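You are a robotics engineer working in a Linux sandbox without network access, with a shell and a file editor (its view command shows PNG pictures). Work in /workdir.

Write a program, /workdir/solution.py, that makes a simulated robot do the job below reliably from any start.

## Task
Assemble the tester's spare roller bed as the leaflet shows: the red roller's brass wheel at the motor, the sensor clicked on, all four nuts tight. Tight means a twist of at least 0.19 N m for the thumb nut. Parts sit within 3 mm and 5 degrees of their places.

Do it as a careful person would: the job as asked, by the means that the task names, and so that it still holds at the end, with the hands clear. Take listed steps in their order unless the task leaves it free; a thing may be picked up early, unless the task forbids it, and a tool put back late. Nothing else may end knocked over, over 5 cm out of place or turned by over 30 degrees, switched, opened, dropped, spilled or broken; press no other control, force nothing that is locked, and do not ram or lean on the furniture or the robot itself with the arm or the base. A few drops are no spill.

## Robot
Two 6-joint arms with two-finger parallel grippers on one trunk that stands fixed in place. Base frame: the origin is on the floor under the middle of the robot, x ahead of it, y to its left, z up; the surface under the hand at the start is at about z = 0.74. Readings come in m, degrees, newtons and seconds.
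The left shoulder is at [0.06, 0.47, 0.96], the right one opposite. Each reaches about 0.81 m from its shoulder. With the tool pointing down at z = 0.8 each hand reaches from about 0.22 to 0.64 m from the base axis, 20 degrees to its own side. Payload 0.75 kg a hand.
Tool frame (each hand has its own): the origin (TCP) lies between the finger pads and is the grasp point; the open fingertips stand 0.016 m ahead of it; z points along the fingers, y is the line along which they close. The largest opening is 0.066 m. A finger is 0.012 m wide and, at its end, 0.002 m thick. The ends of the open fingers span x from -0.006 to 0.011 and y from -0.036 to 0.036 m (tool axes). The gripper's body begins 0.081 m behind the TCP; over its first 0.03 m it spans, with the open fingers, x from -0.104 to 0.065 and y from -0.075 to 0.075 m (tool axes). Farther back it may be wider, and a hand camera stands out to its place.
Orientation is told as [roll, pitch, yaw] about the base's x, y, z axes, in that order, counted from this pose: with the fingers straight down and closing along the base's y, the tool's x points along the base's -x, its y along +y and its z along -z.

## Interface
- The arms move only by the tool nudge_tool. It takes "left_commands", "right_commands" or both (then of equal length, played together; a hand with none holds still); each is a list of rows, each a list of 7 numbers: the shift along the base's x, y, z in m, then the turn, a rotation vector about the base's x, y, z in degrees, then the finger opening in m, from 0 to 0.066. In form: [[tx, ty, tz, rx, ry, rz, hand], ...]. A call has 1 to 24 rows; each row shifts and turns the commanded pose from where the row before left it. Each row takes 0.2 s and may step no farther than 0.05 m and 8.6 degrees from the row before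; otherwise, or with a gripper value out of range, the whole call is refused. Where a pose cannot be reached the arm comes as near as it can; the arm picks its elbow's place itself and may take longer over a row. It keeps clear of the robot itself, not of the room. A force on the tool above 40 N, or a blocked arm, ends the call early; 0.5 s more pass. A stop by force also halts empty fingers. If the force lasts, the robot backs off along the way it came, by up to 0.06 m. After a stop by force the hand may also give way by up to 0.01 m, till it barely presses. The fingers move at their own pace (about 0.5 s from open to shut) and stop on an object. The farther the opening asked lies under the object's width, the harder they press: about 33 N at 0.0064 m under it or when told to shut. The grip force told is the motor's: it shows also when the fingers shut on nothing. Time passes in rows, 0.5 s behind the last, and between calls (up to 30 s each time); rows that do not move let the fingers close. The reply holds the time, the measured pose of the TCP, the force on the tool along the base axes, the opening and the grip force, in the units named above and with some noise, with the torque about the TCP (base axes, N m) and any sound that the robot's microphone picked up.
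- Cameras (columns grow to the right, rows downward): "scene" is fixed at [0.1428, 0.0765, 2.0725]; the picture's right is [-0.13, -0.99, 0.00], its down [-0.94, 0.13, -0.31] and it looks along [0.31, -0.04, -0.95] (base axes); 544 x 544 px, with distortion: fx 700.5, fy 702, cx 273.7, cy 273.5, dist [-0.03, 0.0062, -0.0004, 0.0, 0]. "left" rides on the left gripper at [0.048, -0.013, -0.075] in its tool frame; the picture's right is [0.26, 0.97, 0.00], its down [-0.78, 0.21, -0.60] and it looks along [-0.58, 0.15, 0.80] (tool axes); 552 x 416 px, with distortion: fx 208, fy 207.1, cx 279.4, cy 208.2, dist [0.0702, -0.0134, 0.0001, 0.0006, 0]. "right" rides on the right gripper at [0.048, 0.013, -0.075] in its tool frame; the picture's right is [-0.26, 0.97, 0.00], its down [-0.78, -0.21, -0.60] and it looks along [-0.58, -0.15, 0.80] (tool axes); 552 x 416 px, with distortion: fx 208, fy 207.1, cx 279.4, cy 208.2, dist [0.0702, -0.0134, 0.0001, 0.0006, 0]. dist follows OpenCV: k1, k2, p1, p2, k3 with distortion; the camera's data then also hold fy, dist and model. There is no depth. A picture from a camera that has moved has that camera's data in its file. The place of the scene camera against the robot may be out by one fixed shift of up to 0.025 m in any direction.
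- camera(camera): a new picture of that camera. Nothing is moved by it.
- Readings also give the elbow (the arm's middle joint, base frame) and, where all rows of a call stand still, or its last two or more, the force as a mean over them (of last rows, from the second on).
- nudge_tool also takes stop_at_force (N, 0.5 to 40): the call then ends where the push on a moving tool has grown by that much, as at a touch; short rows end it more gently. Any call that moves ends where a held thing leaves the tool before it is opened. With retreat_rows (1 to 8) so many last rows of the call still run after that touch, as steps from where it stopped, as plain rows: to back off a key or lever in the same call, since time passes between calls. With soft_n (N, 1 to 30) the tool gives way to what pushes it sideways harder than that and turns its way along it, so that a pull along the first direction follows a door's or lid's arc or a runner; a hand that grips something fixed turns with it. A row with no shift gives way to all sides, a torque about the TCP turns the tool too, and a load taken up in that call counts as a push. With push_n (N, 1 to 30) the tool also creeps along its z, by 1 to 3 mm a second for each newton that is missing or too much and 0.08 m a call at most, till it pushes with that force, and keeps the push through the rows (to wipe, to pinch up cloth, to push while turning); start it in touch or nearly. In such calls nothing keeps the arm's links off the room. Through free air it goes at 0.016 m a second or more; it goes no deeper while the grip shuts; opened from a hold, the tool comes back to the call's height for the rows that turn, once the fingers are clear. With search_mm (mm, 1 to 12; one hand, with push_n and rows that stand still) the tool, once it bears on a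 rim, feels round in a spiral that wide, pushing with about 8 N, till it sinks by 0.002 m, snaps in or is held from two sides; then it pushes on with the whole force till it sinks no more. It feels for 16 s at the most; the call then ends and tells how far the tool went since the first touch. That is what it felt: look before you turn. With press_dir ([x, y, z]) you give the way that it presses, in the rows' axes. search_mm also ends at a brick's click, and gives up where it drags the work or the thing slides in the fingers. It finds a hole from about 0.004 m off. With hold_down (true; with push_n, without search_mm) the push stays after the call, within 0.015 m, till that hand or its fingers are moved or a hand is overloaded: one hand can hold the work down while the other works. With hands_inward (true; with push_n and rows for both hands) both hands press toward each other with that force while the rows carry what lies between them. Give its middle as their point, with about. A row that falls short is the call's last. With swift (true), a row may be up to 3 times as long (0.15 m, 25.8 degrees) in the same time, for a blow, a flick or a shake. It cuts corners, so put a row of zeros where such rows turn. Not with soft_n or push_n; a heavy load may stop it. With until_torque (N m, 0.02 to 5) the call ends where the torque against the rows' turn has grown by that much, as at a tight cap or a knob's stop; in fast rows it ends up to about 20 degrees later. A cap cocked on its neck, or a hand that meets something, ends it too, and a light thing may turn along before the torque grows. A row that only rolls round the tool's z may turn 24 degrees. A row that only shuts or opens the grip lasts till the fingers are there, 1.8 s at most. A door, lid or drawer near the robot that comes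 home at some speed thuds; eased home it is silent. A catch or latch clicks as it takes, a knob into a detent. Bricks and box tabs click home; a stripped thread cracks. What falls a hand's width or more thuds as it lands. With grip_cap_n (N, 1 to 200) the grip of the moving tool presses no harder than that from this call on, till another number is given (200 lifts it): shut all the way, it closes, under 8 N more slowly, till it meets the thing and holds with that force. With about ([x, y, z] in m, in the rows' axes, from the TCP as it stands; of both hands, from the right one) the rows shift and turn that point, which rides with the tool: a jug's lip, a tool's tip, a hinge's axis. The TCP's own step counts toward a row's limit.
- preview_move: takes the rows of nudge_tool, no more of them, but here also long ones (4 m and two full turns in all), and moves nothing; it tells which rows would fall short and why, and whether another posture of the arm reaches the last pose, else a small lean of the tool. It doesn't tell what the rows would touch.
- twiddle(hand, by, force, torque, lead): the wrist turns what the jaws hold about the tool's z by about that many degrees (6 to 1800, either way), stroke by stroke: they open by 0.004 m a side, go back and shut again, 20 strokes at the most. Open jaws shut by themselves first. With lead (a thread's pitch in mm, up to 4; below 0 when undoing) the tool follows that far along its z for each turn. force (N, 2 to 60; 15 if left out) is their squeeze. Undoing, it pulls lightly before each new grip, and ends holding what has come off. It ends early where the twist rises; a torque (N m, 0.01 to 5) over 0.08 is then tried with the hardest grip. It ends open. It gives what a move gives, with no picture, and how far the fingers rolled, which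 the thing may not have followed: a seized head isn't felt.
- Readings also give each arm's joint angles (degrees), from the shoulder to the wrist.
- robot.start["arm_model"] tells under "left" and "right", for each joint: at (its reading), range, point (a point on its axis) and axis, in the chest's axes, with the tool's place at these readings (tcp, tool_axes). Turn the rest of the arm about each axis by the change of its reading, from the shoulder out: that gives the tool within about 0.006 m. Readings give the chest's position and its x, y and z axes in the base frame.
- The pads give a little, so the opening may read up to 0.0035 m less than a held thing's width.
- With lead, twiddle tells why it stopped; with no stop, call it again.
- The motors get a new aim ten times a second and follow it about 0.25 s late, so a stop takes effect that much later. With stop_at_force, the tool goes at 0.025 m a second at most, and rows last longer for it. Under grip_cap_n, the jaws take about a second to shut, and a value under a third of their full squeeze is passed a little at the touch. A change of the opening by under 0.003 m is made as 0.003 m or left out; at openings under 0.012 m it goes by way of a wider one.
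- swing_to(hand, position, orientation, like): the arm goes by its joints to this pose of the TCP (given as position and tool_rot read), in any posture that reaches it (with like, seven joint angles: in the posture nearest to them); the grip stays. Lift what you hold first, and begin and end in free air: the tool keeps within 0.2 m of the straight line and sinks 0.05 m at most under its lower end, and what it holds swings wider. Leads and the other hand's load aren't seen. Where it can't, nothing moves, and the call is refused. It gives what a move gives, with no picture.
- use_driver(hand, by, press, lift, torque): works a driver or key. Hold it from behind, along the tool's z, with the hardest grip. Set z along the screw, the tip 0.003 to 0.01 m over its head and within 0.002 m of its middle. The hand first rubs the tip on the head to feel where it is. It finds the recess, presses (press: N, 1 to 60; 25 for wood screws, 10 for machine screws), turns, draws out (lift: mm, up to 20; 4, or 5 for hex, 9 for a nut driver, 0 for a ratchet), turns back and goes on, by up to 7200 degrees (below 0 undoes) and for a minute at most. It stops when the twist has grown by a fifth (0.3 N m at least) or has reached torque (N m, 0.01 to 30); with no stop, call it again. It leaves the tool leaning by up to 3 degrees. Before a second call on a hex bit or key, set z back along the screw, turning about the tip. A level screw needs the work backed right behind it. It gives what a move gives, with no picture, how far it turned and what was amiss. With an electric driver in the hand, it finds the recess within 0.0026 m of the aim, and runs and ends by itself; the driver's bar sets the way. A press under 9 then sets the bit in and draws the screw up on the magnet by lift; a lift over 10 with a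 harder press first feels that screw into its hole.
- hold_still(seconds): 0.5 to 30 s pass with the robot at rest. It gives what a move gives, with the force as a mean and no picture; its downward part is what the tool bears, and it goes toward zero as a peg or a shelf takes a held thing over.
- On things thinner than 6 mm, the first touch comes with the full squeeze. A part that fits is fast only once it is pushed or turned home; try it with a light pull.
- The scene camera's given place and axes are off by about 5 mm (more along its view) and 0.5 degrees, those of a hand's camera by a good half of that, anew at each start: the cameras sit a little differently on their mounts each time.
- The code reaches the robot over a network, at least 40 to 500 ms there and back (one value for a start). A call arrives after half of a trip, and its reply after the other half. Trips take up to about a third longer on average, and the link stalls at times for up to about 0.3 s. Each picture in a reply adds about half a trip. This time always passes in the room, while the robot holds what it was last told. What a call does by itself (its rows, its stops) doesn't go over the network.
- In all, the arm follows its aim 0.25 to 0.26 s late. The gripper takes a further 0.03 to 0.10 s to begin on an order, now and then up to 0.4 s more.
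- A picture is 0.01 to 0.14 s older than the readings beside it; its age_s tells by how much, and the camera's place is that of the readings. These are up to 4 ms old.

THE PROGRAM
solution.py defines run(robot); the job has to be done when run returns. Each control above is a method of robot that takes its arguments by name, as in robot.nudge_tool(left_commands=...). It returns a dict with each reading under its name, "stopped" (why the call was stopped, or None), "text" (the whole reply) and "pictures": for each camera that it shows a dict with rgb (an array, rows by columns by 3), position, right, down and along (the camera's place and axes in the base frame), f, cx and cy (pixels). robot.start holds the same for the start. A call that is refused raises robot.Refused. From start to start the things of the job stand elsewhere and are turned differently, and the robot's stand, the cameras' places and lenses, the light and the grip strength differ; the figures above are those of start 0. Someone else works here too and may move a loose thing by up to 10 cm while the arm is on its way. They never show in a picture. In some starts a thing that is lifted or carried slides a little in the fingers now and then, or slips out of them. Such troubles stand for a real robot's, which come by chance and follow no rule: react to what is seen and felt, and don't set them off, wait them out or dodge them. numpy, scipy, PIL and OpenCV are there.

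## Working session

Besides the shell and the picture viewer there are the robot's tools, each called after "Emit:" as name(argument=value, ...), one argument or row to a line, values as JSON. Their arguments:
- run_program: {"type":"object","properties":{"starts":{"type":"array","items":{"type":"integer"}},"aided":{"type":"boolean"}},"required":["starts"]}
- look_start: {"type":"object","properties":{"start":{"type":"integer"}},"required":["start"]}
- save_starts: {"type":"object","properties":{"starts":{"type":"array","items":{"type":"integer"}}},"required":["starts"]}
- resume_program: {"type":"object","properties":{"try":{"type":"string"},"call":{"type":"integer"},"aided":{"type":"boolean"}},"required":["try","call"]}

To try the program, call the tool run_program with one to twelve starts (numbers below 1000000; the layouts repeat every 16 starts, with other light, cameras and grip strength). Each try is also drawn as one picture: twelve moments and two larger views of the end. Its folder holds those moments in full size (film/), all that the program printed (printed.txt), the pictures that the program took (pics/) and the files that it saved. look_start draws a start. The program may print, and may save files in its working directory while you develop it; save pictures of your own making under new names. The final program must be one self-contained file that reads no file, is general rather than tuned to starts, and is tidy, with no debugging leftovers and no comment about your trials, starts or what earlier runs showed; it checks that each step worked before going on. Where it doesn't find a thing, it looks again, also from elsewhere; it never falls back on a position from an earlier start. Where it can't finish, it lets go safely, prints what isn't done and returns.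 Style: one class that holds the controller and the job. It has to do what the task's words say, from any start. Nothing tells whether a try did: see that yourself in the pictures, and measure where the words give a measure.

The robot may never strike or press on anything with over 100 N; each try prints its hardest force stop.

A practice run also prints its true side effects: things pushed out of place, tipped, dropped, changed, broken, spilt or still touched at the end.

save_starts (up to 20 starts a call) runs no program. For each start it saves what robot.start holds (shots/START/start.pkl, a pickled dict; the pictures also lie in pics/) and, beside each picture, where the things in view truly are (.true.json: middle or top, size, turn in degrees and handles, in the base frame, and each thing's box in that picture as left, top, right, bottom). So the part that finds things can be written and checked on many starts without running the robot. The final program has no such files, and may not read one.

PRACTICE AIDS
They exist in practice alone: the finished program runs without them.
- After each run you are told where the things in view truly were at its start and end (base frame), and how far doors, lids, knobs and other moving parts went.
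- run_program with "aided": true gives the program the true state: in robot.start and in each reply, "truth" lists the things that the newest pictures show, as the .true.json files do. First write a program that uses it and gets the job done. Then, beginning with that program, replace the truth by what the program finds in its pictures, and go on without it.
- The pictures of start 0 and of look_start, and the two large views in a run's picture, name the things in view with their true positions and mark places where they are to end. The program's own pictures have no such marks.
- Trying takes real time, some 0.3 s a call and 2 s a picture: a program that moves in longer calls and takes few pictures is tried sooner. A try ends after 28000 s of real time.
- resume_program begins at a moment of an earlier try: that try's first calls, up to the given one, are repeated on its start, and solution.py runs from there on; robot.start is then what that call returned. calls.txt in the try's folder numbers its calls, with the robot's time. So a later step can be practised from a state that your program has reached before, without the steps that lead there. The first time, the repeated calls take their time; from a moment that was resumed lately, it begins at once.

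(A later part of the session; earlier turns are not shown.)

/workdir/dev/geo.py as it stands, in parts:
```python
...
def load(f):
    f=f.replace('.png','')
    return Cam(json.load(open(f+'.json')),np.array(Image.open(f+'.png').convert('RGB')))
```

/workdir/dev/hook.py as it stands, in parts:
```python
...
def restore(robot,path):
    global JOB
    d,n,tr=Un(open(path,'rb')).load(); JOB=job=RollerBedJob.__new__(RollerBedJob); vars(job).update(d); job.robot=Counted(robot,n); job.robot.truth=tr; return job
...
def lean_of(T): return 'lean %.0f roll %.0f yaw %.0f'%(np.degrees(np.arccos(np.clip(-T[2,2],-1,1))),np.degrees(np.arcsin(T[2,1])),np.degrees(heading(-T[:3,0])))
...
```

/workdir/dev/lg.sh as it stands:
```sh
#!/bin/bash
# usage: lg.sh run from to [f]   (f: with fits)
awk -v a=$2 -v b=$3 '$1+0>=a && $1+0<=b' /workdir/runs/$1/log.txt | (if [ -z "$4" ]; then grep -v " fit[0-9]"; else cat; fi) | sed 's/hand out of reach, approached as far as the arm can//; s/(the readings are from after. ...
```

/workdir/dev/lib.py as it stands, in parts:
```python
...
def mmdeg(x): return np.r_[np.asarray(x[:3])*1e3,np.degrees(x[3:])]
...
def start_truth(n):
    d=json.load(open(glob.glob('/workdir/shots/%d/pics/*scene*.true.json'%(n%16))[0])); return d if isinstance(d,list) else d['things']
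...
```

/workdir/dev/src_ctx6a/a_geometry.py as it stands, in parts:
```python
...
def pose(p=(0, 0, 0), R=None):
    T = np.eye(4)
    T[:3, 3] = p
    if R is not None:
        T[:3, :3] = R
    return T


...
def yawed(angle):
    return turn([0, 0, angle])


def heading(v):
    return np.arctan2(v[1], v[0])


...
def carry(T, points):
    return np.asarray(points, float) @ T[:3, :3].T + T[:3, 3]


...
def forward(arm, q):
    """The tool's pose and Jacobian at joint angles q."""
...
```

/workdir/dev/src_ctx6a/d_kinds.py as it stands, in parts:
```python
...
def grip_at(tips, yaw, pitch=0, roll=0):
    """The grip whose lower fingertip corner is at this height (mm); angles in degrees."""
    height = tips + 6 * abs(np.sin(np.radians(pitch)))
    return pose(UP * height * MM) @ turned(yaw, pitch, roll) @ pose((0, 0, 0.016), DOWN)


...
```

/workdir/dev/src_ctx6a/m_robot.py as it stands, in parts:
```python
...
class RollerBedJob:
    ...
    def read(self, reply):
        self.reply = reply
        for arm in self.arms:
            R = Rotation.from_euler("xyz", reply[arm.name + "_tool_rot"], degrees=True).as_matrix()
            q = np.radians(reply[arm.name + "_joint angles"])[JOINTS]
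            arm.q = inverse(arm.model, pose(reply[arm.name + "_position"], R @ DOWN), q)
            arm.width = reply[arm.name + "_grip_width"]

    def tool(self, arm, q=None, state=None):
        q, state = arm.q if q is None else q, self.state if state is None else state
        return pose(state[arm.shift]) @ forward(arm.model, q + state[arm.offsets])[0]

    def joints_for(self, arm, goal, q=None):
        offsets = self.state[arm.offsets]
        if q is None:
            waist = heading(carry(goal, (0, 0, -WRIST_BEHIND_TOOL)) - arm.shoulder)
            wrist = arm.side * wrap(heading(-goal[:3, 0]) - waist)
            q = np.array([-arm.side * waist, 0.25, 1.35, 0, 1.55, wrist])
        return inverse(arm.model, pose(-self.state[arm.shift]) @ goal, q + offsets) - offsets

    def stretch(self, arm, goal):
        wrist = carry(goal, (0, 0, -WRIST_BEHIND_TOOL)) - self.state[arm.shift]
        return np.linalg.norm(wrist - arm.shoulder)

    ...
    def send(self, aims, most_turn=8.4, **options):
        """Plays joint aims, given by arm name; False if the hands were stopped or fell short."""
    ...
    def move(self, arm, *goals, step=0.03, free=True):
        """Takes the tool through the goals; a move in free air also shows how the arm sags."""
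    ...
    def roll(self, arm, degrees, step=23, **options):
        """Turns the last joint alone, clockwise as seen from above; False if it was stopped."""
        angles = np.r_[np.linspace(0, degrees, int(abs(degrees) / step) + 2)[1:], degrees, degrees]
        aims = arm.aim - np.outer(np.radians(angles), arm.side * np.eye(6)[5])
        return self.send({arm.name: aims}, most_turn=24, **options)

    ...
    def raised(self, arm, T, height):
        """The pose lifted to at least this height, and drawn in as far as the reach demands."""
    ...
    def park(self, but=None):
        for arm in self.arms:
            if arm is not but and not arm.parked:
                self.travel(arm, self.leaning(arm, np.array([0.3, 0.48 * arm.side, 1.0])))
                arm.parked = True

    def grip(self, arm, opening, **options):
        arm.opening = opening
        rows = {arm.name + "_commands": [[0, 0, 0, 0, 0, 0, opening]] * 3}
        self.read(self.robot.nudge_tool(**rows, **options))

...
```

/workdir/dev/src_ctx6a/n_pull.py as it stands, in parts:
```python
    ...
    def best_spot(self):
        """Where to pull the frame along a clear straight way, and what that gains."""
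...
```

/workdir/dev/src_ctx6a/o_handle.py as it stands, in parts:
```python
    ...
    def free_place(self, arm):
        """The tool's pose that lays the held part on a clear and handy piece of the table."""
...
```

View /workdir/pics/a.png

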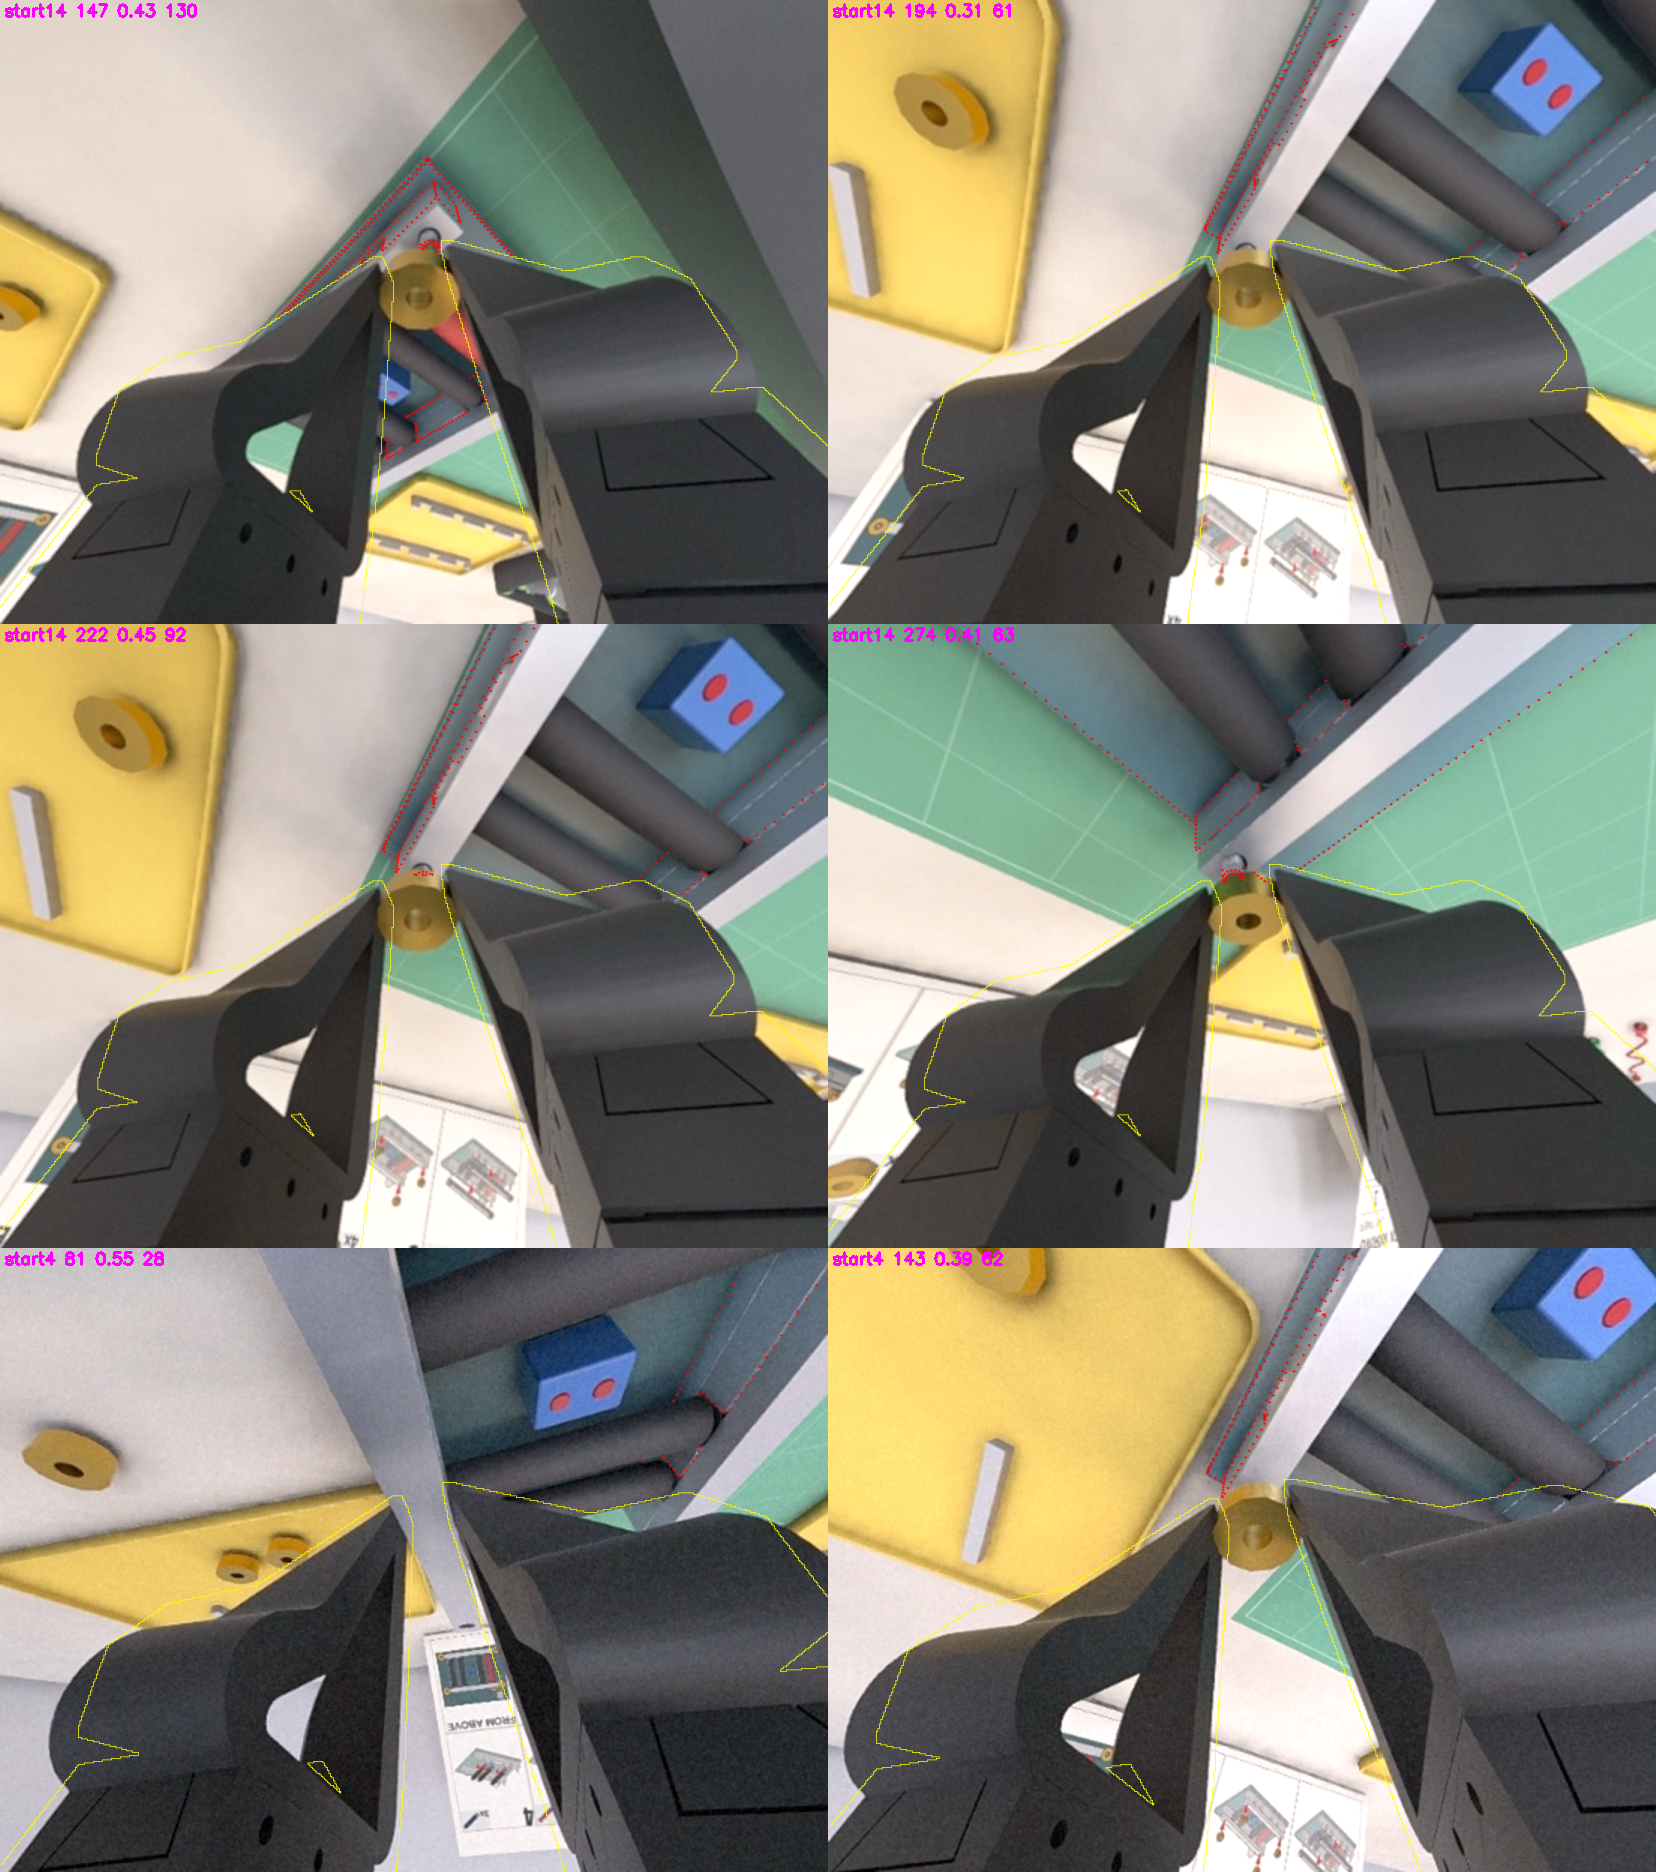

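```bash
cd /workdir && cat > dev/t36.py <<'E'
exec(open('/workdir/dev/lib.py').read())
from scipy.optimize import least_squares
D,free=pickle.load(open('dev/trunk.pkl','rb')); D=np.array([T for T in D if T[1,3]>-0.34]); print(len(D))
rng=np.random.default_rng(0)
def model(p,D):
    xf,zt=p[:2]; s=p[2:].reshape(-1,4); s=np.r_[s,s*(1,-1,1,1)]
    x=D[:,0,:3]@s[:,:3].T+D[:,0,3:]-xf; z=D[:,2,:3]@s[:,:3].T+D[:,2,3:]-zt
    return (np.hypot(x.clip(0),z.clip(0))-s[:,3]).min(1)
for K in (2,3,4):
    best=None
    for t in range(40):
        s0=np.array([(0,0.04,-0.05,0.08),(-0.03,0.03,-0.15,0.1),(0.05,0.02,-0.08,.05),(0,0.02,0,.05)])[:K]+rng.normal(size=(K,4))*0.015
        p0=np.r_[0.12+rng.normal()*0.01,rng.uniform(0.76,0.86),s0.ravel()]
        def f(p):
            e=model(p,D); return np.r_[e*np.where(e>0,3,1),(p-p0)*0.01]
        r=least_squares(f,p0,loss='soft_l1',f_scale=0.006)
        if best is None or r.cost<best.cost: best=r
    e=model(best.x,D)*1e3; print(K,np.percentile(e,[0,5,25,50,75,95,100]),best.x[:2]*1e3); print((best.x[2:].reshape(-1,4)*1e3).round())
    for z in (0.76,0.78,0.8,0.812,0.825,0.87):
        o=[]
        for yaw in (0,45,90,135,180):
            xs=np.arange(0.1,0.3,0.001); P=np.array([pose((x,0,z),yawed(np.radians(yaw))@DOWN) for x in xs]); o.append(xs[np.argmax(model(best.x,P)>0)]*1e3)
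        print('  ',z,np.array(o))
up=D[D[:,2,2]<-0.9999]
print([(int(np.degrees(heading(-T[:3,0]))),int(T[0,3]*1e3),int(T[2,3]*100)) for T in sorted(up,key=lambda T:(T[2,3].round(2),heading(-T[:3,0])))])
E
python3 dev/t36.py; dev/lg.sh 034_start13 0 2000 | tail -32; dev/lg.sh 034_start9 0 100 | head -20
```

```text
151
2 [-37.3  -12.18  -0.09  -0.09  -0.09   1.02   5.33] [204.78 883.22]
[[  10.   62.  -21.    0.]
 [ -22.   -0. -142.   41.]]
   0.76 [219. 257. 267. 257. 264.]
   0.78 [216. 257. 267. 242. 241.]
   0.8 [216. 257. 267. 242. 195.]
   0.812 [216. 257. 267. 242. 195.]
   0.825 [216. 257. 267. 242. 195.]
   0.87 [100. 100. 100. 100. 100.]
3 [-0. -0. -0. -0. -0. -0.  0.] [205.35 883.78]
[[ -18.   53.  -36.    0.]
 [ -54.   33. -151.    0.]
 [  70.   38.  -73.    0.]]
   0.76 [276. 283. 259. 256. 224.]
   0.78 [276. 283. 259. 256. 224.]
   0.8 [276. 283. 259. 256. 224.]
   0.812 [188. 231. 259. 256. 224.]
   0.825 [188. 231. 259. 256. 224.]
   0.87 [100. 100. 100. 100. 100.]
4 [-37.6   -7.04  -0.02  -0.02  -0.     0.07   3.78] [211.37 864.32]
[[   6.   44.  -68.    0.]
 [ -13.    0. -146.   48.]
 [   6.    6.  -55.   -0.]
 [  -4.   53.   49.    0.]]
   0.76 [221. 247. 265. 252. 248.]
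   0.78 [218. 247. 265. 252. 216.]
   0.8 [208. 246. 265. 252. 216.]
   0.812 [208. 246. 265. 252. 216.]
   0.825 [208. 246. 265. 252. 216.]
   0.87 [208. 246. 265. 252. 216.]
[(-168, 216, 76), (-159, 224, 76), (-88, 237, 77), (-86, 238, 76), (-71, 242, 76), (-46, 239, 77), (-30, 232, 76), (-28, 231, 76), (-25, 228, 77), (-5, 210, 77), (2, 207, 76), (4, 209, 76), (7, 212, 77), (13, 218, 76), (15, 220, 76), (24, 226, 76), (38, 235, 76), (54, 241, 76), (62, 243, 76), (87, 237, 76), (87, 238, 76), (88, 237, 76), (122, 241, 77), (-171, 203, 80), (-155, 215, 79), (-152, 216, 79), (-102, 233, 79), (-92, 231, 80), (-51, 231, 79), (-45, 227, 79), (-44, 228, 79), (-38, 224, 80), (-12, 205, 79), (1, 195, 80), (4, 198, 79), (9, 203, 79), (14, 207, 80), (22, 213, 79), (37, 224, 79), (60, 231, 79), (69, 232, 79), (83, 232, 79), (109, 232, 79), (123, 231, 79), (130, 229, 79), (156, 215, 79)]
165 SETBACK in move : a place is out of reach
165 recover t311
168 free_place -> [ 0.29 -0.27 0.76] lean 45 roll -44 yaw 128
169 TEXT right : row 3 (row 3: the arm can't take that pose from this posture; short by 0.005 m and 2.0 degrees)
169 SETBACK in move : a place is out of reach
169 recover t319
172 free_place -> [ 0.29 -0.27 0.76] lean 45 roll -44 yaw 128
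173 TEXT right : row 13 (row 13: the arm would meet the robot's body; short by 0.014 m and 1.0 degrees)
173 SETBACK in move : a place is out of reach
173 recover t328
177 free_place -> [ 0.29 -0.27 0.76] lean 45 roll -44 yaw 128
178 TEXT right : row 2 (row 2: the arm would meet the robot's body; short by 0.029 m and 8.0 degrees)
178 SETBACK in move : a place is out of reach
178 recover t341
181 TEXT right : row 6 (row 6: the arm can't take that pose from this posture; short by 0.004 m and 1.0 degrees)
181 SETBACK in move : a place is out of reach
181 recover t346
184 TEXT right : row 6 (row 6: the arm can't take that pose from this posture; short by 0.008 m and 2.0 degrees)
184 SETBACK in move : a place is out of reach
184 recover t351
187 TEXT right : row 21 (row 21: the arm can't take that pose from this posture; short by 0.015 m and 6.0 degrees)
187 SETBACK in move : a place is out of reach
187 recover t359
190 free_place -> [ 0.29 -0.27 0.76] lean 45 roll -44 yaw 128
191 TEXT right : row 9 (row 9: joint 6 at its end (1 is at the shoulder); short by 0.007 m and 2.0 degrees)
191 SETBACK in move : a place is out of reach
 TRUE drive roller [-67. 8.5 19. ] yaw 0 tilt 7
 TRUE idle roller [66. 0.5 19. ] yaw -1 tilt 20
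 TRUE idle roller [-34. -0.5 19. ] yaw 0 tilt 7
 TRUE idle roller [33. -0.5 19. ] yaw -1 tilt 7
 TRUE speed sensor [-0. 0.5 12. ] yaw 0 tilt 0
END t368 real 564 cpu 59
0 calibrate ====
5 find_frame -> [ 0.56 -0.11 -1.71]
20 find_frame -> [ 0.56 -0.1 -1.7 ]
21 spot_parts -> scene rler(524 132 1.50) iler(522 84 1.51) iler(527 180 1.48) iler(530 230 1.44) cbar(587 -384 1.88) cbar(658 -366 1.47) tnut(523 -282 1.78) tnut(500 -334 1.70) tnut(524 -48
21 bring_frame_near ==== t48
21 best_spot -> [ 0.56 -0.1 -1.7 ] [ 0.32 -0.07 -1.68] 398.9
21 SETBACK in take_frame : the frame is out of reach
21 recover t48
24 find_frame -> [ 0.56 -0.1 -1.7 ]
25 spot_parts -> scene rler(524 132 1.51) iler(522 84 1.51) iler(527 180 1.48) iler(529 229 1.43) cbar(587 -384 1.88) cbar(658 -366 1.47) tnut(523 -282 1.78) tnut(500 -334 1.70) tnut(524 -48
25 bring_frame_near ==== t54
25 best_spot -> [ 0.56 -0.1 -1.7 ] [ 0.32 -0.07 -1.68] 398.8
25 SETBACK in take_frame : the frame is out of reach
25 recover t54
28 find_frame -> [ 0.56 -0.1 -1.7 ]
29 spot_parts -> scene rler(524 132 1.52) iler(522 84 1.51) iler(527 180 1.48) iler(529 229 1.43) cbar(587 -384 1.88) cbar(658 -366 1.47) tnut(523 -282 1.78) tnut(500 -334 1.70) tnut(524 -48
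29 bring_frame_near ==== t59
29 best_spot -> [ 0.56 -0.1 -1.7 ] [ 0.32 -0.07 -1.68] 398.8
29 SETBACK in take_frame : the frame is out of reach
29 recover t59
```

```bash
cd /workdir && sed -i 's/return (np.hypot(x.clip(0),z.clip(0))-s\[:,3\]).min(1)/return (np.hypot(x.clip(0),z.clip(0))+np.minimum(np.maximum(x,z),0)-s[:,3]).min(1)/; s/(p-p0)\*0.01\]/(p-p0)*0.03]/; /^up=D/d; /^print(\[(int/d' dev/t36.py && python3 dev/t36.py; dev/lg.sh 034_start13 100 166 | tail -32
```

```text
151
2 [-53.88 -17.14  -5.63  -2.52   0.22   2.32  18.6 ] [128.98 806.29]
[[   1.   37.  -42.   82.]
 [ -11.    5. -160.  150.]]
   0.76 [215. 239. 249. 238. 238.]
   0.78 [212. 238. 247. 236. 209.]
   0.8 [205. 231. 241. 229. 202.]
   0.812 [198. 224. 234. 222. 195.]
   0.825 [187. 212. 222. 210. 184.]
   0.87 [100. 100. 100. 100. 100.]
3 [-46.43 -15.34  -5.09  -1.06   0.07   2.01   7.26] [185.75 861.81]
[[  -3.   38.  -15.   12.]
 [ -17.    5. -142.   65.]
 [  30.   62.  -51.  -11.]]
   0.76 [220. 241. 243. 253. 255.]
   0.78 [205. 241. 237. 227. 229.]
   0.8 [196. 223. 237. 227. 201.]
   0.812 [196. 223. 237. 227. 201.]
   0.825 [196. 223. 237. 227. 201.]
   0.87 [100. 100. 100. 100. 100.]
4 [-12.51  -9.69  -5.01  -2.5    0.21   1.88  13.87] [134.95 809.23]
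[[   2.   41.  -68.   80.]
 [ -69.   38. -135.   75.]
 [  89.   13.  -88.   24.]
 [   0.   40.  -20.   65.]]
   0.76 [215. 244. 255. 242. 212.]
   0.78 [208. 236. 247. 234. 205.]
   0.8 [200. 228. 239. 227. 199.]
   0.812 [197. 225. 236. 224. 196.]
   0.825 [190. 218. 230. 218. 189.]
   0.87 [100. 100. 100. 100. 100.]
102 lower -> True [-0.81 0.38 -0.6 -0.08 -0.01 -0.05] lean 1 roll 0 yaw -0 [-2.7, 5.2, -1.2]
103 looks_seated -> True
106 fit_part ==== idle roller [33. 0.] t205
109 pick left [547.96 215.18 758.48] tilt 1 lean 1 roll -0 yaw 1
117 pick -> 0.019 [-0. 0.62 -1.15 0.2 -0.05 -0.01]
127 lower -> True [-1.05 -0.33 -0.8 0.04 -0.19 -0.18] lean 1 roll -0 yaw -0 [-0.8, 0.6, -0.1]
128 looks_seated -> True
131 fit_part ==== idle roller [67. 0.] t245
134 pick left [544.27 359.31 758.18] tilt 1 lean 1 roll -0 yaw 1
140 pick -> 0.019 [ 0. -0.76 1.05 0.25 0.05 0.19]
149 lower -> True [ 0.16 -0.19 -0.83 -0. -0. 0.14] lean 8 roll -8 yaw -0 [3.1, -5.9, 1.4]
150 looks_seated -> True
153 fit_part ==== clamp bar [ 0. 61.] t282
157 pick right [ 417.43 -438.63 748.56] tilt 89 lean 13 roll 5 yaw -4
164 pick -> 0.0114 [ 0.53 0.62 -0.07 -0.08 0.02 0.09]
164 free_place -> [ 0.29 -0.27 0.76] lean 45 roll -44 yaw 128
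165 TEXT right : row 18 (row 18: the arm can't take that pose from this posture; short by 0.004 m and 2.0 degrees)
165 SETBACK in move : a place is out of reach
165 recover t311
```

```bash
cd /workdir && ls runs/034_start13/ck* runs/034_start9/ck* | tr '\n' ' '; cat > dev/t37.py <<'E'
exec(open('/workdir/dev/hook.py').read())
os.chdir('/tmp')
class R: start={}; Refused=Exception
j=restore(R,'/workdir/runs/034_start13/ck_165.pkl'); a=j.right
g=j.free_place(a); print(g[:3,3],lean_of(g)); print(np.degrees(a.q)); print(np.degrees(j.joints_for(a,g)))
G=pose(UP*0.025)@g
for T in (j.raised(a,G,TRAVEL_HEIGHT),G): print(T[:3,3],np.degrees(j.joints_for(a,T)))
j=restore(R,'/workdir/runs/034_start9/ck_21.pkl'); bed=j.bed()
teeth = sorted(STUDS * (0.945, 1, 0.32), key=lambda tooth: carry(bed, tooth)[0])[:2]
teeth = np.array(sorted(teeth, key=lambda tooth: -carry(bed, tooth)[1])); print(teeth,carry(bed,teeth))
across=np.degrees(heading(teeth[0]-teeth[1]))
for arm,t in zip(j.arms,teeth):
    for lean in range(22,64,6):
        G=bed@pose(t)@grip_at(-2,across+90*(arm.side-1),lean); print(arm.name,lean,j.stretch(arm,G),j.stretch(arm,pose(UP*.04)@G),np.degrees(j.joints_for(arm,G)),(carry(G,GRIPPER_BODY)[:,2].min()-TABLE)*1e3)
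E
python3 dev/t37.py; python3 - <<'E'
exec(open('/workdir/dev/lib.py').read())
for o in start_truth(9): print(o['name'],np.array(o['centre'])*1e3,o['yaw'],o.get('size'))
E
```

```text
runs/034_start13/ck_106.pkl runs/034_start13/ck_131.pkl runs/034_start13/ck_153.pkl runs/034_start13/ck_165.pkl runs/034_start13/ck_169.pkl runs/034_start13/ck_173.pkl runs/034_start13/ck_178.pkl runs/034_start13/ck_181.pkl runs/034_start13/ck_184.pkl runs/034_start13/ck_187.pkl runs/034_start13/ck_21.pkl runs/034_start13/ck_41.pkl runs/034_start13/ck_62.pkl runs/034_start13/ck_83.pkl runs/034_start9/ck_21.pkl runs/034_start9/ck_25.pkl runs/034_start9/ck_29.pkl runs/034_start9/ck_33.pkl runs/034_start9/ck_37.pkl runs/034_start9/ck_41.pkl runs/034_start9/ck_45.pkl [ 0.29 -0.27  0.76] lean 45 roll -44 yaw 128
[ 30.91  -9.6  153.11 -51.84   1.08  -7.7 ]
[ 36.47  27.2  157.81 -11.11 -49.26 -79.07]
[ 0.29 -0.27  0.86] [ 36.46  -6.78 158.82 -25.68 -17.4  -62.16]
[ 0.29 -0.27  0.79] [ 36.47  18.49 159.13 -12.36 -41.99 -77.26]
[[-0.09 -0.06  0.02]
 [ 0.09 -0.06  0.02]] [[ 0.51 -0.    0.77]
 [ 0.49 -0.19  0.77]]
left 22 0.6036713613019913 0.6055821424831106 [ 42.08  73.23  20.95  15.72  74.05 119.92] 87.61004242932013
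left 28 0.5926445431253794 0.5939859475757913 [ 40.43  66.98  35.29  22.96  64.52 112.96] 73.62423169002896
left 34 0.5828586353161282 0.5834616022297251 [ 38.81  64.26  43.    31.03  59.02 105.56] 59.11707815070133
left 40 0.5744830495210337 0.5741825762623012 [37.24 62.93 48.37 39.83 55.59 97.47] 44.24752522133091
left 46 0.5676715156715226 0.566311751703052 [35.78 62.56 52.23 49.02 53.91 89.  ] 29.17848683546598
left 52 0.5625559623985884 0.5599956758333425 [34.42 62.96 54.92 58.16 53.78 80.65] 14.075062531061056
left 58 0.559240571068491 0.5553585823300098 [33.22 64.05 56.58 66.82 55.   72.9 ] -0.8972714146099348
right 22 0.47024236509646467 0.4727654570052255 [ 24.07  38.95  89.47  31.5   46.83 104.  ] 87.61004242932013
right 28 0.4592626776459315 0.4610668444676319 [21.94 38.45 92.7  42.38 44.54 92.9 ] 73.62423169002896
right 34 0.4497091851969794 0.4505666214135679 [19.82 38.52 95.43 53.96 43.94 80.94] 59.11707815070133
right 40 0.44177729937033633 0.44146428564809465 [17.77 39.16 97.64 65.24 45.08 69.16] 44.24752522133091
right 46 0.435641606263583 0.43394738861721244 [15.82 40.35 99.32 75.31 47.78 58.5 ] 29.17848683546598
right 52 0.43144625799785447 0.4281827836681422 [ 14.02  42.07 100.45  83.72  51.71  49.44] 14.075062531061056
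right 58 0.429295870179524 0.424307387820892 [ 12.41  44.28 101.03  90.47  56.53  42.05] -0.8972714146099348
roller bed frame [ 572. -105.  770.] -97.0 [0.23, 0.193, 0.06]
drive roller [522. 129. 759.] -93.0 [0.025, 0.144, 0.025]
idle roller [518. 225. 759.] -93.0 [0.02, 0.128, 0.02]
idle roller [516. 177. 759.] -93.0 [0.02, 0.128, 0.02]
idle roller [512.  81. 759.] -93.0 [0.02, 0.128, 0.02]
clamp bar [ 580. -385.  758.] -90.0 [0.22, 0.016, 0.012]
clamp bar [ 655. -367.  755.] 90.0 [0.22, 0.016, 0.012]
speed sensor [ 380. -456.  752.] 153.0 [0.02, 0.03, 0.024]
thumb nut [ 515. -283.  751.] 90.0 [0.026, 0.026, 0.015]
thumb nut [ 493. -335.  751.] 90.0 [0.026, 0.026, 0.015]
thumb nut [ 437. -359.  747.] -6.0 [0.026, 0.026, 0.015]
thumb nut [ 518. -485.  751.] 159.0 [0.026, 0.026, 0.015]
roller tray [515. 152. 748.] -93.0 [0.22, 0.21, 0.017]
clamp tray [ 560. -385.  746.] -90.0 [0.27, 0.21, 0.012]Traceback (most recent call last):
  File "<stdin>", line 2, in <module>
KeyError: 'yaw'
```

```bash
cd /workdir && cat > dev/t38.py <<'E'
exec(open('/workdir/dev/hook.py').read())
os.chdir('/tmp')
class R: start={}; Refused=Exception
for n in (0,1,3,4,5,7,10,12,13,14,15):
    cks=sorted(glob.glob('/workdir/runs/034_start%d/ck_*.pkl'%n),key=lambda s:int(s.split('_')[-1][:-4]))
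    j=restore(R,cks[0]); spot=j.best_spot()[0]; s0=j.state[BED].copy()
    j=restore(R,cks[1]); o=[]
    for a in j.arms:
        G=pose((0.26,0.05*a.side,0.812),DOWN); q=j.joints_for(a,G); o+=list((forward(a.model,q)[0][:3,3]-G[:3,3])*1e3)
    print(n,s0*(1e3,1e3,57.3),spot*(1e3,1e3,57.3),'err',(j.state[BED]-spot)*(1e3,1e3,57.3),'aim-true',np.round(o))
E
python3 dev/t38.py; grep -c best_spot runs/034_start*/log.txt | tr '\n' ' '
```

```text
0 [519.57  33.67 -90.  ] [310.    25.   -90.01] err [  0.66   2.08 361.37] aim-true [ 0.  4. -0. -2. -1. -1.]
1 [ 513.32   17.45 -170.55] [ 350.    -25.   -174.01] err [ 12.42   5.46 362.67] aim-true [ -4.  -7.   2.   4. -11.   0.]
3 [477.49  -2.5  -78.68] [310.    10.   -90.01] err [ 0.78 -0.1   0.03] aim-true [ 5. -0. -1.  2. 11. -1.]
4 [576.48   7.61   4.98] [350. -20.   6.] err [ 2.83 -4.17 -1.92] aim-true [-0.  5.  1. -2. -1.  2.]
5 [418.28  40.36 177.66] [350.   -30.   186.01] err [3.27 7.96 5.57] aim-true [ 5.  4. -0. -1. 11.  1.]
7 [ 573.78   56.06 -101.49] [310.    20.   -90.01] err [-0.08  5.    0.39] aim-true [-1. -2.  1.  2. -4.  2.]
10 [584.8  -67.05  16.88] [350. -30.   6.] err [ 1.62 -4.69 -7.  ] aim-true [-4.  5.  3. -2. -3.  0.]
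12 [536.56  23.65  10.24] [350. -15.   6.] err [ 3.45 -4.49 -2.35] aim-true [  1. -10.  -1.   4.   0.   0.]
13 [471.58   0.04 -93.23] [310.    10.   -90.01] err [-1.43  0.48 -0.02] aim-true [ 0. -3. -1.  3. -3. -1.]
14 [462.48 -61.83  -7.16] [350. -30.   6.] err [ 0.78 -2.77 -6.82] aim-true [ -4.  -1.   3.   1. -12.  -1.]
15 [489.43 -51.14  85.88] [310.    10.    90.01] err [0.48 5.75 2.31] aim-true [-2.  6.  3. -2. -8.  1.]
runs/034_start0/log.txt:2 runs/034_start1/log.txt:2 runs/034_start10/log.txt:3 runs/034_start12/log.txt:2 runs/034_start13/log.txt:2 runs/034_start14/log.txt:3 runs/034_start15/log.txt:2 runs/034_start3/log.txt:2 runs/034_start4/log.txt:2 runs/034_start5/log.txt:3 runs/034_start7/log.txt:2 runs/034_start9/log.txt:7 
```

```bash
cd /workdir && for s in 12 15 3 10 5; do echo "== $s"; grep -v " fit[0-9]" runs/034_start$s/log.txt | grep -B7 -m1 "robot's body" | sed 's/hand out of reach, approached as far as the arm can//; s/  */ /g' | cut -c1-170; done
```

```text
== 12
0 calibrate ====
5 find_frame -> [0.55 0.01 0.18]
20 find_frame -> [0.54 0.02 0.18]
21 spot_parts -> scene ssor(305 -308 1.78) rler(549 277 1.65) iler(551 325 1.62) iler(546 229 1.55) iler(557 373 1.47) cbar(516 -293 1.77) cbar(623 -222 1.45) tnut(306 -2
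21 bring_frame_near ==== t54
21 best_spot -> [0.54 0.02 0.18] [ 0.35 -0.01 0.1 ] 463.5
34 TEXT left : row 13 (row 13: the arm would meet the robot's body; short by 0.005 m and 0.0 degrees)
== 15
43 best_spot -> [0.31 0.02 1.61] [0.31 0.01 1.57] 1.4
43 bring_frame_near -> [0.31 0.02 1.61] unhandy 3.7
43 fit_part ==== sensor [0. 0.] t111
46 pick right [ 530.89 -437.79 766.32] tilt 1 lean 24 roll -1 yaw 25
52 pick -> 0.0189 [ 0. -0.3 0.22 0.16 0.07 -0.15]
60 lower -> False [ 0.42 2.09 4.41 0.58 -0.04 0.43] lean 23 roll 0 yaw -177 [-0.9, -4.4, 4.5]
68 lower -> False [ 0.73 2.41 4.68 0.57 -0.04 0.13] lean 23 roll 0 yaw -177 [-2.1, -4.3, 7.3]
73 TEXT right : row 5 (row 5: the arm would meet the robot's body; short by 0.003 m and 0.0 degrees)
== 3
178 lower -> True [-1.33 2.05 -0.72 0.61 -0.16 -0.23] lean 7 roll -0 yaw 91 [5.3, 7.9, -1.6]
179 lower -> True [-0.04 2.21 1.44 0.93 -0.56 -0.09] lean 7 roll -0 yaw 91 [4.3, 7.5, -0.7]
180 looks_seated -> True
183 fit_part ==== clamp bar [ 0. -61.] t345
186 pick right [ 653.83 -159.43 761.95] tilt 1 lean 30 roll -18 yaw 90
194 pick -> 0.0153 [-1.19 0.42 1.29 0.17 0.09 -0.26]
194 free_place -> [ 0.29 -0.22 0.76] lean 30 roll -18 yaw 38
201 TEXT right : row 2 (row 2: the arm would meet the robot's body; short by 0.011 m and 0.0 degrees)
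== 10
211 fit_part ==== clamp bar [ 0. 61.] t431
215 pick right [ 579.6 -447.07 763.29] tilt 1 lean 1 roll 1 yaw -88
221 pick -> 0.0152 [-0.65 0. -0.26 0.24 0.13 -0.07]
228 lower -> True [ 1.04 -1.26 -6.46 -0.08 -0.01 0.11] lean 1 roll -0 yaw -1 [5.6, 9.9, -1.0]
229 lower -> True [ 1.18 -0.94 -0.05 0.21 -0.14 0.1 ] lean 1 roll -0 yaw -1 [-1.2, -2.3, 2.3]
230 looks_seated -> True
233 fit_part ==== clamp bar [ 0. -61.] t474
234 TEXT right : row 20 (row 20: the arm would meet the robot's body; short by 0.018 m and 0.0 degrees)
== 5
0 calibrate ====
5 find_frame -> [0.41 0.03 3.1 ]
21 find_frame -> [0.42 0.04 3.1 ]
22 spot_parts -> scene ssor(452 -391 1.76) rler(550 235 1.56) iler(550 186 1.64) iler(550 283 1.58) iler(550 331 1.55) cbar(579 -292 1.90) cbar(523 -270 1.86) tnut(446 -3
22 bring_frame_near ==== t54
22 best_spot -> [0.42 0.04 3.1 ] [ 0.35 -0.03 3.25] 159.0
37 STOPPED stopped in row 9 (right hand): the held thing left the tool; the commanded pose is now the measured one
37 TEXT left : row 9 (row 9: the arm would meet the robot's body; short by 0.006 m and 1.0 degrees)
```

```bash
cd /workdir && cat > dev/t36.py <<'E'
exec(open('/workdir/dev/lib.py').read())
from scipy.optimize import least_squares
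D,free=pickle.load(open('dev/trunk.pkl','rb')); D=np.array([T for T in D if T[1,3]>-0.34]); print(len(D))
rng=np.random.default_rng(0)
def model(p,D):
    xf,zt=p[:2]; s=p[2:].reshape(-1,4); s=np.r_[s,s*(1,-1,1,1)]
    x=D[:,0,:3]@s[:,:3].T+D[:,0,3:]-xf; z=D[:,2,:3]@s[:,:3].T+D[:,2,3:]-zt
    return (np.hypot(x.clip(0),z.clip(0))+np.minimum(np.maximum(x,z),0)-s[:,3]).min(1)
for K in (2,3,4):
    res=[]
    for t in range(60):
        s0=np.array([(0,0.04,-0.05,0.07),(-0.03,0.02,-0.13,0.1),(0.0,0.035,0,.05),(0.07,0.02,-0.08,.04)])[:K]+rng.normal(size=(K,4))*0.015
        p0=np.r_[0.13+rng.normal()*0.015,rng.uniform(0.76,0.86),s0.ravel()]
        def f(p):
            e=model(p,D); return np.r_[e*np.where(e>0,1.5,1),(p-p0)*0.01]
        r=least_squares(f,p0,loss='soft_l1',f_scale=0.004)
        if r.x[5::4].min()>0.02: res.append(r)
    best=min(res,key=lambda r:r.cost)
    e=model(best.x,D)*1e3; print(K,np.percentile(e,[0,5,25,50,75,95,100]),best.x[:2]*1e3); print((best.x[2:].reshape(-1,4)*1e3).round())
    for z in (0.77,0.8,0.82):
        o=[]
        for yaw in (0,30,60,90,125,180):
            xs=np.arange(0.1,0.3,0.001); P=np.array([pose((x,0,z),yawed(np.radians(yaw))@DOWN) for x in xs]); o.append(xs[np.argmax(model(best.x,P)>0)]*1e3)
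        print('  ',z,np.array(o))
print('true .77: 207 231 243 238 241 210;  .8: 196 219 231 232 231 200')
E
python3 dev/t36.py
```

```text
151
2 [-51.01 -11.97  -3.91  -0.83   1.35   4.61  19.99] [127.54 804.39]
[[   1.   37.  -41.   83.]
 [ -15.   16. -151.  139.]]
   0.77 [212. 230. 243. 247. 240. 218.]
   0.8 [203. 222. 235. 239. 231. 201.]
   0.82 [189. 208. 221. 225. 218. 187.]
3 [-14.78  -6.75  -3.46  -0.53   1.14   4.07  21.12] [123.88 804.48]
[[   1.   39.  -32.   80.]
 [ -79.   38. -130.   77.]
 [   2.   35.  -79.   98.]]
   0.77 [213. 230. 242. 246. 239. 210.]
   0.8 [200. 220. 234. 239. 232. 199.]
   0.82 [190. 209. 223. 228. 221. 188.]
4 [-9.03 -5.76 -3.02 -0.58  1.03  3.65 19.84] [122.73 803.93]
[[   2.   54.  -84.   82.]
 [-112.   18. -118.   57.]
 [   0.   36.  -43.   89.]
 [  91.   16.  -86.   34.]]
   0.77 [212. 230. 243. 248. 241. 211.]
   0.8 [203. 221. 234. 239. 232. 202.]
   0.82 [189. 207. 220. 225. 218. 188.]
true .77: 207 231 243 238 241 210;  .8: 196 219 231 232 231 200
```

```bash
cd /workdir && grep -n "STOPPED\|TEXT" runs/034_start1/log.txt runs/034_start4/log.txt | sed 's/runs.034_//' | cut -c1-200; cat dev/t32.py
```

```text
start1/log.txt:19:37 TEXT left hand out of reach, approached as far as the arm can: row 12 (row 12: the arm would meet the robot's body; short by 0.006 m and 0.0 degrees)
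start1/log.txt:36:64 TEXT heard: snap
start4/log.txt:35:65 TEXT heard: snap
start4/log.txt:221:492 TEXT left hand out of reach, approached as far as the arm can: row 1 (row 1: the arm can't take that pose from this posture; short by 0.0 m and 4.0 degrees)
start4/log.txt:329:768 STOPPED stopped in row 12 (left hand): the force on the tool passed its limit at 44 N (the readings are from after the
start4/log.txt:331:770 STOPPED stopped in row 7 (left hand): the force on the tool passed its limit at 40 N (the readings are from after the 
exec(open('/workdir/dev/hook.py').read())
for s in (1,4,5,7):
    run='034_start%d'%s; on=False
    d,n,tr=Un(open(sorted(glob.glob('runs/%s/ck_*.pkl'%run))[0],'rb')).load()
    L=list(fit_lines(run)); out=[]
    for k,(call,i,name,l) in enumerate(L):
        if 'screw_down ====' in l: on=True; out=[]
        if on and ('screw_down ->' in l or 'SETBACK' in l): on=False; print(s,arm.name,*out)
        if on and name=='thumb nut':
            v,shape,guess,doubt,others,fit=load_fit('runs/'+run,i)
            nxt=next((x[3] for x in L[k:] if 'run_nut' in x[3]),'')
            if len(out)<2 and nxt: arm=d['left'] if 'left' in nxt else d['right']
            tool=v.T@inv(arm.mount); nut=(v.T@fit.T)[:3,3]; e=(carry(tool,(0,0,0.016))-nut)*1e3
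            out.append('(%.0f %.0f %.0f|%.0f)'%(*e[:2],e[2]+11,np.degrees(np.arccos(-tool[2,2]))))
```

```bash
cd /workdir && grep "TEXT" runs/034_start3/log.txt | sed 's/hand out of reach, approached as far as the arm can//' | cut -c1-130; python3 - <<'E'
import pickle,sys
exec(open('/workdir/dev/lib.py').read())
out,model=pickle.load(open('runs/035_start2/probe.pkl','rb'))
print(out[0][2]); print(out[5][2]); print([o[2] for o in out if 'every' in o[2]][0])
E
sed -n 200,203p runs/034_start3/calls.txt | cut -c1-600; grep -l swing_to runs/*/calls.txt | head
```

```text
64 TEXT heard: snap
201 TEXT right : row 2 (row 2: the arm would meet the robot's body; short by 0.011 m and 0.0 degrees)
204 TEXT right : row 1 (row 1: the arm would meet the robot's body; short by 0.004 m and 0.0 degrees)
207 TEXT right : row 1 (row 1: the arm would meet the robot's body; short by 0.003 m and 0.0 degrees)
210 TEXT right : row 1 (row 1: the arm would meet the robot's body; short by 0.003 m and 0.0 degrees)
213 TEXT right : row 1 (row 1: the arm would meet the robot's body; short by 0.004 m and 0.0 degrees)
216 TEXT right : row 1 (row 1: the arm would meet the robot's body; short by 0.004 m and 0.0 degrees)
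219 TEXT right : row 1 (row 1: the arm would meet the robot's body; short by 0.004 m and 0.0 degrees)
222 TEXT right : row 1 (row 1: the arm would meet the robot's body; short by 0.003 m and 0.0 degrees)
right hand would fall short: row 5, 6, 7, 8, 9, 10, 11, 12, 13, 14, 15, 16, 17, 18 (row 5: the arm can't take that pose from this posture; short by 0.03 m and 9.0 degrees; another posture of the arm reaches the last pose)
right hand would fall short: row 16, 17, 18, 19, 20, 21, 22, 23 (row 16: the arm would meet the robot's body; short by 0.003 m and 0.0 degrees; no clear posture reaches the last pose from here)
every row is in reach
200 377.7 s nudge_tool
201 378.8 s nudge_tool
202 380.1 s nudge_tool
203 381.4 s nudge_tool
```

```bash
cd /workdir && cat > solution.py <<'E'
exec(open('/workdir/dev/hook.py').read())
def run(robot):
    j=RollerBedJob(robot); j.park(); arm=j.right
    P=pose((0.35,-0.2,0.9),DOWN); Q=pose((0.38,-0.25,0.96),DOWN)
    def measure(tag):
        arm.sag=np.zeros(6)
        j.move(arm,Q,free=False); j.move(arm,P,free=False)
        print(tag,mmdeg(gap(P,j.tool(arm))),j.reply['time'])
    def sync():
        T=forward(arm.model,arm.aim)[0]; t=j.reply['time']
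        r=robot.swing_to(hand='right',position=T[:3,3].tolist(),orientation=Rotation.from_matrix(T[:3,:3]@DOWN).as_euler('xyz',degrees=True).tolist(),like=j.reply['right_joint angles'])
        q=arm.q; j.read(r); print('  swing',r['time']-t,mmdeg(gap(j.tool(arm,q),j.tool(arm))),r['text'].splitlines()[-1][:200],r['text'][:100])
    measure('first'); measure('again'); sync(); measure('synced')
    for k in range(4):
        ok=j.send({'right':np.array([arm.aim+np.radians([0,s,0,0,0,0]) for s in (-1,1,-1,1)])},stop_at_force=0.5)
        if k==0: print(j.reply['text'])
        measure('after force stop %s'%ok)
    sync(); measure('synced')
    for k in range(3):
        ok=j.roll(arm,60*(-1)**k,until_torque=0.02)
        if k==0: print(j.reply['text'])
        measure('after torque stop %s'%ok)
    sync(); measure('synced')
    for w in (0.066,0.0345,0.016):
        j.grip(arm,w); A=pose((0.26,-0.1,0.80),yawed(np.pi/2)@DOWN); j.move(arm,A,free=False)
        print(w,forward(arm.model,arm.aim)[0][:3,3],robot.preview_move(right_commands=[[-0.005,0,0,0,0,0,w]]*16)['text'])
    try: j.move(arm,pose((0.17,-0.1,0.80),yawed(np.pi/2)@DOWN),free=False)
    except Setback: print(j.reply['text'])
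    arm.aim=j.joints_for(arm,pose((0.012,0,0))@j.tool(arm),arm.q); sync(); measure('synced after trunk')
E
```

```text
(no output)
```

Emit:
run_program(
  starts=[2],
  aided=true,
)

```text
start 2: the program ran to its end; ended at 103 s after 49 calls; force stops 0; side effects: none; picture: runs/036_start2/film.png
truly, at the start (base frame, m): roller bed frame middle [0.43, 0.048, 0.77], turned -103.0 degrees; drive roller middle [0.549, 0.302, 0.759], turned -82.0 degrees; idle roller middle [0.528, 0.396, 0.759], turned -82.0 degrees; idle roller middle [0.535, 0.349, 0.759], turned -82.0 degrees; idle roller middle [0.548, 0.254, 0.759], turned -82.0 degrees; clamp bar middle [0.53, -0.235, 0.758], turned -90.0 degrees; clamp bar middle [0.58, -0.235, 0.758], turned -90.0 degrees; speed sensor middle [0.455, -0.335, 0.756], turned -90.0 degrees; thumb nut middle [0.465, -0.133, 0.751], turned 90.0 degrees; thumb nut middle [0.443, -0.185, 0.751], turned 90.0 degrees; thumb nut middle [0.467, -0.268, 0.751], turned 48.0 degrees; thumb nut middle [0.303, -0.337, 0.747], turned -54.0 degrees; clamp tray middle [0.51, -0.235, 0.746], turned -90.0 degrees; roller tray middle [0.538, 0.324, 0.748], turned -82.0 degrees
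truly, at the end (base frame, m): roller bed frame middle [0.43, 0.048, 0.77], turned -103.0 degrees; drive roller middle [0.549, 0.302, 0.759], turned -82.0 degrees; idle roller middle [0.528, 0.396, 0.759], turned -82.0 degrees; idle roller middle [0.535, 0.349, 0.759], turned -82.0 degrees; idle roller middle [0.548, 0.254, 0.759], turned -82.0 degrees; clamp bar middle [0.53, -0.235, 0.758], turned -90.0 degrees; clamp bar middle [0.58, -0.235, 0.758], turned -90.0 degrees; speed sensor middle [0.455, -0.335, 0.756], turned -90.0 degrees; thumb nut middle [0.465, -0.133, 0.751], turned 90.0 degrees; thumb nut middle [0.443, -0.185, 0.751], turned 90.0 degrees; thumb nut middle [0.467, -0.268, 0.751], turned 48.0 degrees; thumb nut middle [0.303, -0.337, 0.747], turned -54.0 degrees; clamp tray middle [0.51, -0.235, 0.746], turned -90.0 degrees; playmat middle [0.486, 0.562, 0.76], its own corners [[0.415, 0.656, 0.745], [0.433, 0.478, 0.746], [0.558, 0.467, 0.778], [0.546, 0.656, 0.745]], 29% lying open; mat tray middle [0.485, 0.565, 0.757], turned -90.0 degrees; roller tray middle [0.538, 0.324, 0.748], turned -82.0 degrees
: [0.1569, -0.38, 1.2351]
right joints allow a turn about the tool's z of: [70.0, -270.0]
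chest position: [-0.0, 0.0001, 0.96]
chest axes: [[1.0, 0.0, 0.0], [0.0, 1.0, 0.0], [0.0, 0.0, 1.0]]
after torque stop True [-4.7  -3.1  -7.7  -1.    0.9   0.11] 58.9
after torque stop True [-4.4  -2.3  -8.9  -0.8   0.9   0.21] 66.2
after torque stop True [-2.2  -3.3  -8.7  -1.    1.1   0.11] 74.5
  swing 1.0999999999999943 [ 0.1  0.1  0.1  0.1 -0.1 -0. ] chest axes: [[1.0, 0.0, 0.0], [0.0, 1.0, 0.0], [0.0, 0.0, 1.0]] time: 75.6
left_position: [0.3014, 0.4803, 1.0047]
left_tool_rot: [-0.1, 0.5, 2.2]
left_force: [0.6,
synced [-1.5  -4.2  -7.8  -1.1   1.    0.11] 79.8
0.066 [ 0.26 -0.1   0.8 ] right hand would fall short: row 6, 7, 8, 9, 10, 11, 12, 13, 14, 15, 16 (row 6: the arm would meet the robot's body; short by 0.005 m and 0.0 degrees; no clear posture reaches the last pose from here)
0.0345 [ 0.26 -0.1   0.8 ] right hand would fall short: row 9, 10, 11, 12, 13, 14, 15, 16 (row 9: the arm would meet the robot's body; short by 0.004 m and 0.0 degrees; no clear posture reaches the last pose from here)
0.016 [ 0.26 -0.1   0.8 ] right hand would fall short: row 11, 12, 13, 14, 15, 16 (row 11: the arm would meet the robot's body; short by 0.005 m and 0.0 degrees; no clear posture reaches the last pose from here)
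time: 94.4
left_position: [0.3014, 0.4803, 1.0047]
left_tool_rot: [-0.1, 0.5, 2.2]
left_force: [-0.3, 0.1, -0.6]
left_ft_torque: [-0.02, -0.01, 0.0]
left_grip_width: 0.066
left_grasp_force: 0.1
left_joint angles: [-2.5, -20.8, 0.0, 121.8, 0.1, 79.6, -0.4]
left_elbow: [0.009, 0.4682, 1.2621]
right_position: [0.2089, -0.1052, 0.789]
right_tool_rot: [0.8, 1.8, 90.1]
right_force: [3.6, 8.1, -5.3]
right_ft_torque: [-0.23, 0.05, 0.09]
right_grip_width: 0.0161
right_grasp_force: 0.1
right_joint angles: [67.8, 26.9, 0.0, 108.1, 0.0, 47.1, -22.3]
right_elbow: [0.131, -0.2948, 1.201]
right hand out of reach, approached as far as the arm can: row 3 (row 3: the arm would meet the robot's body; short by 0.012 m and 0.0 degrees)
right joints allow a turn about the tool's z of: [0.0, 0.0]
chest position: [-0.0, 0.0001, 0.96]
chest axes: [[1.0, 0.0, 0.0], [0.0, 1.0, 0.0], [0.0, 0.0, 1.0]]
  swing 1.1999999999999886 [ 8.8  -3.7  -3.8  -0.6   0.3  -0.11] chest axes: [[1.0, 0.0, 0.0], [0.0, 1.0, 0.0], [0.0, 0.0, 1.0]] time: 95.6
left_position: [0.3014, 0.4803, 1.0047]
left_tool_rot: [-0.1, 0.5, 2.2]
left_force: [-0.8
synced after trunk [-1.4  -2.4  -7.5  -1.    1.    0.11] 103.2
```

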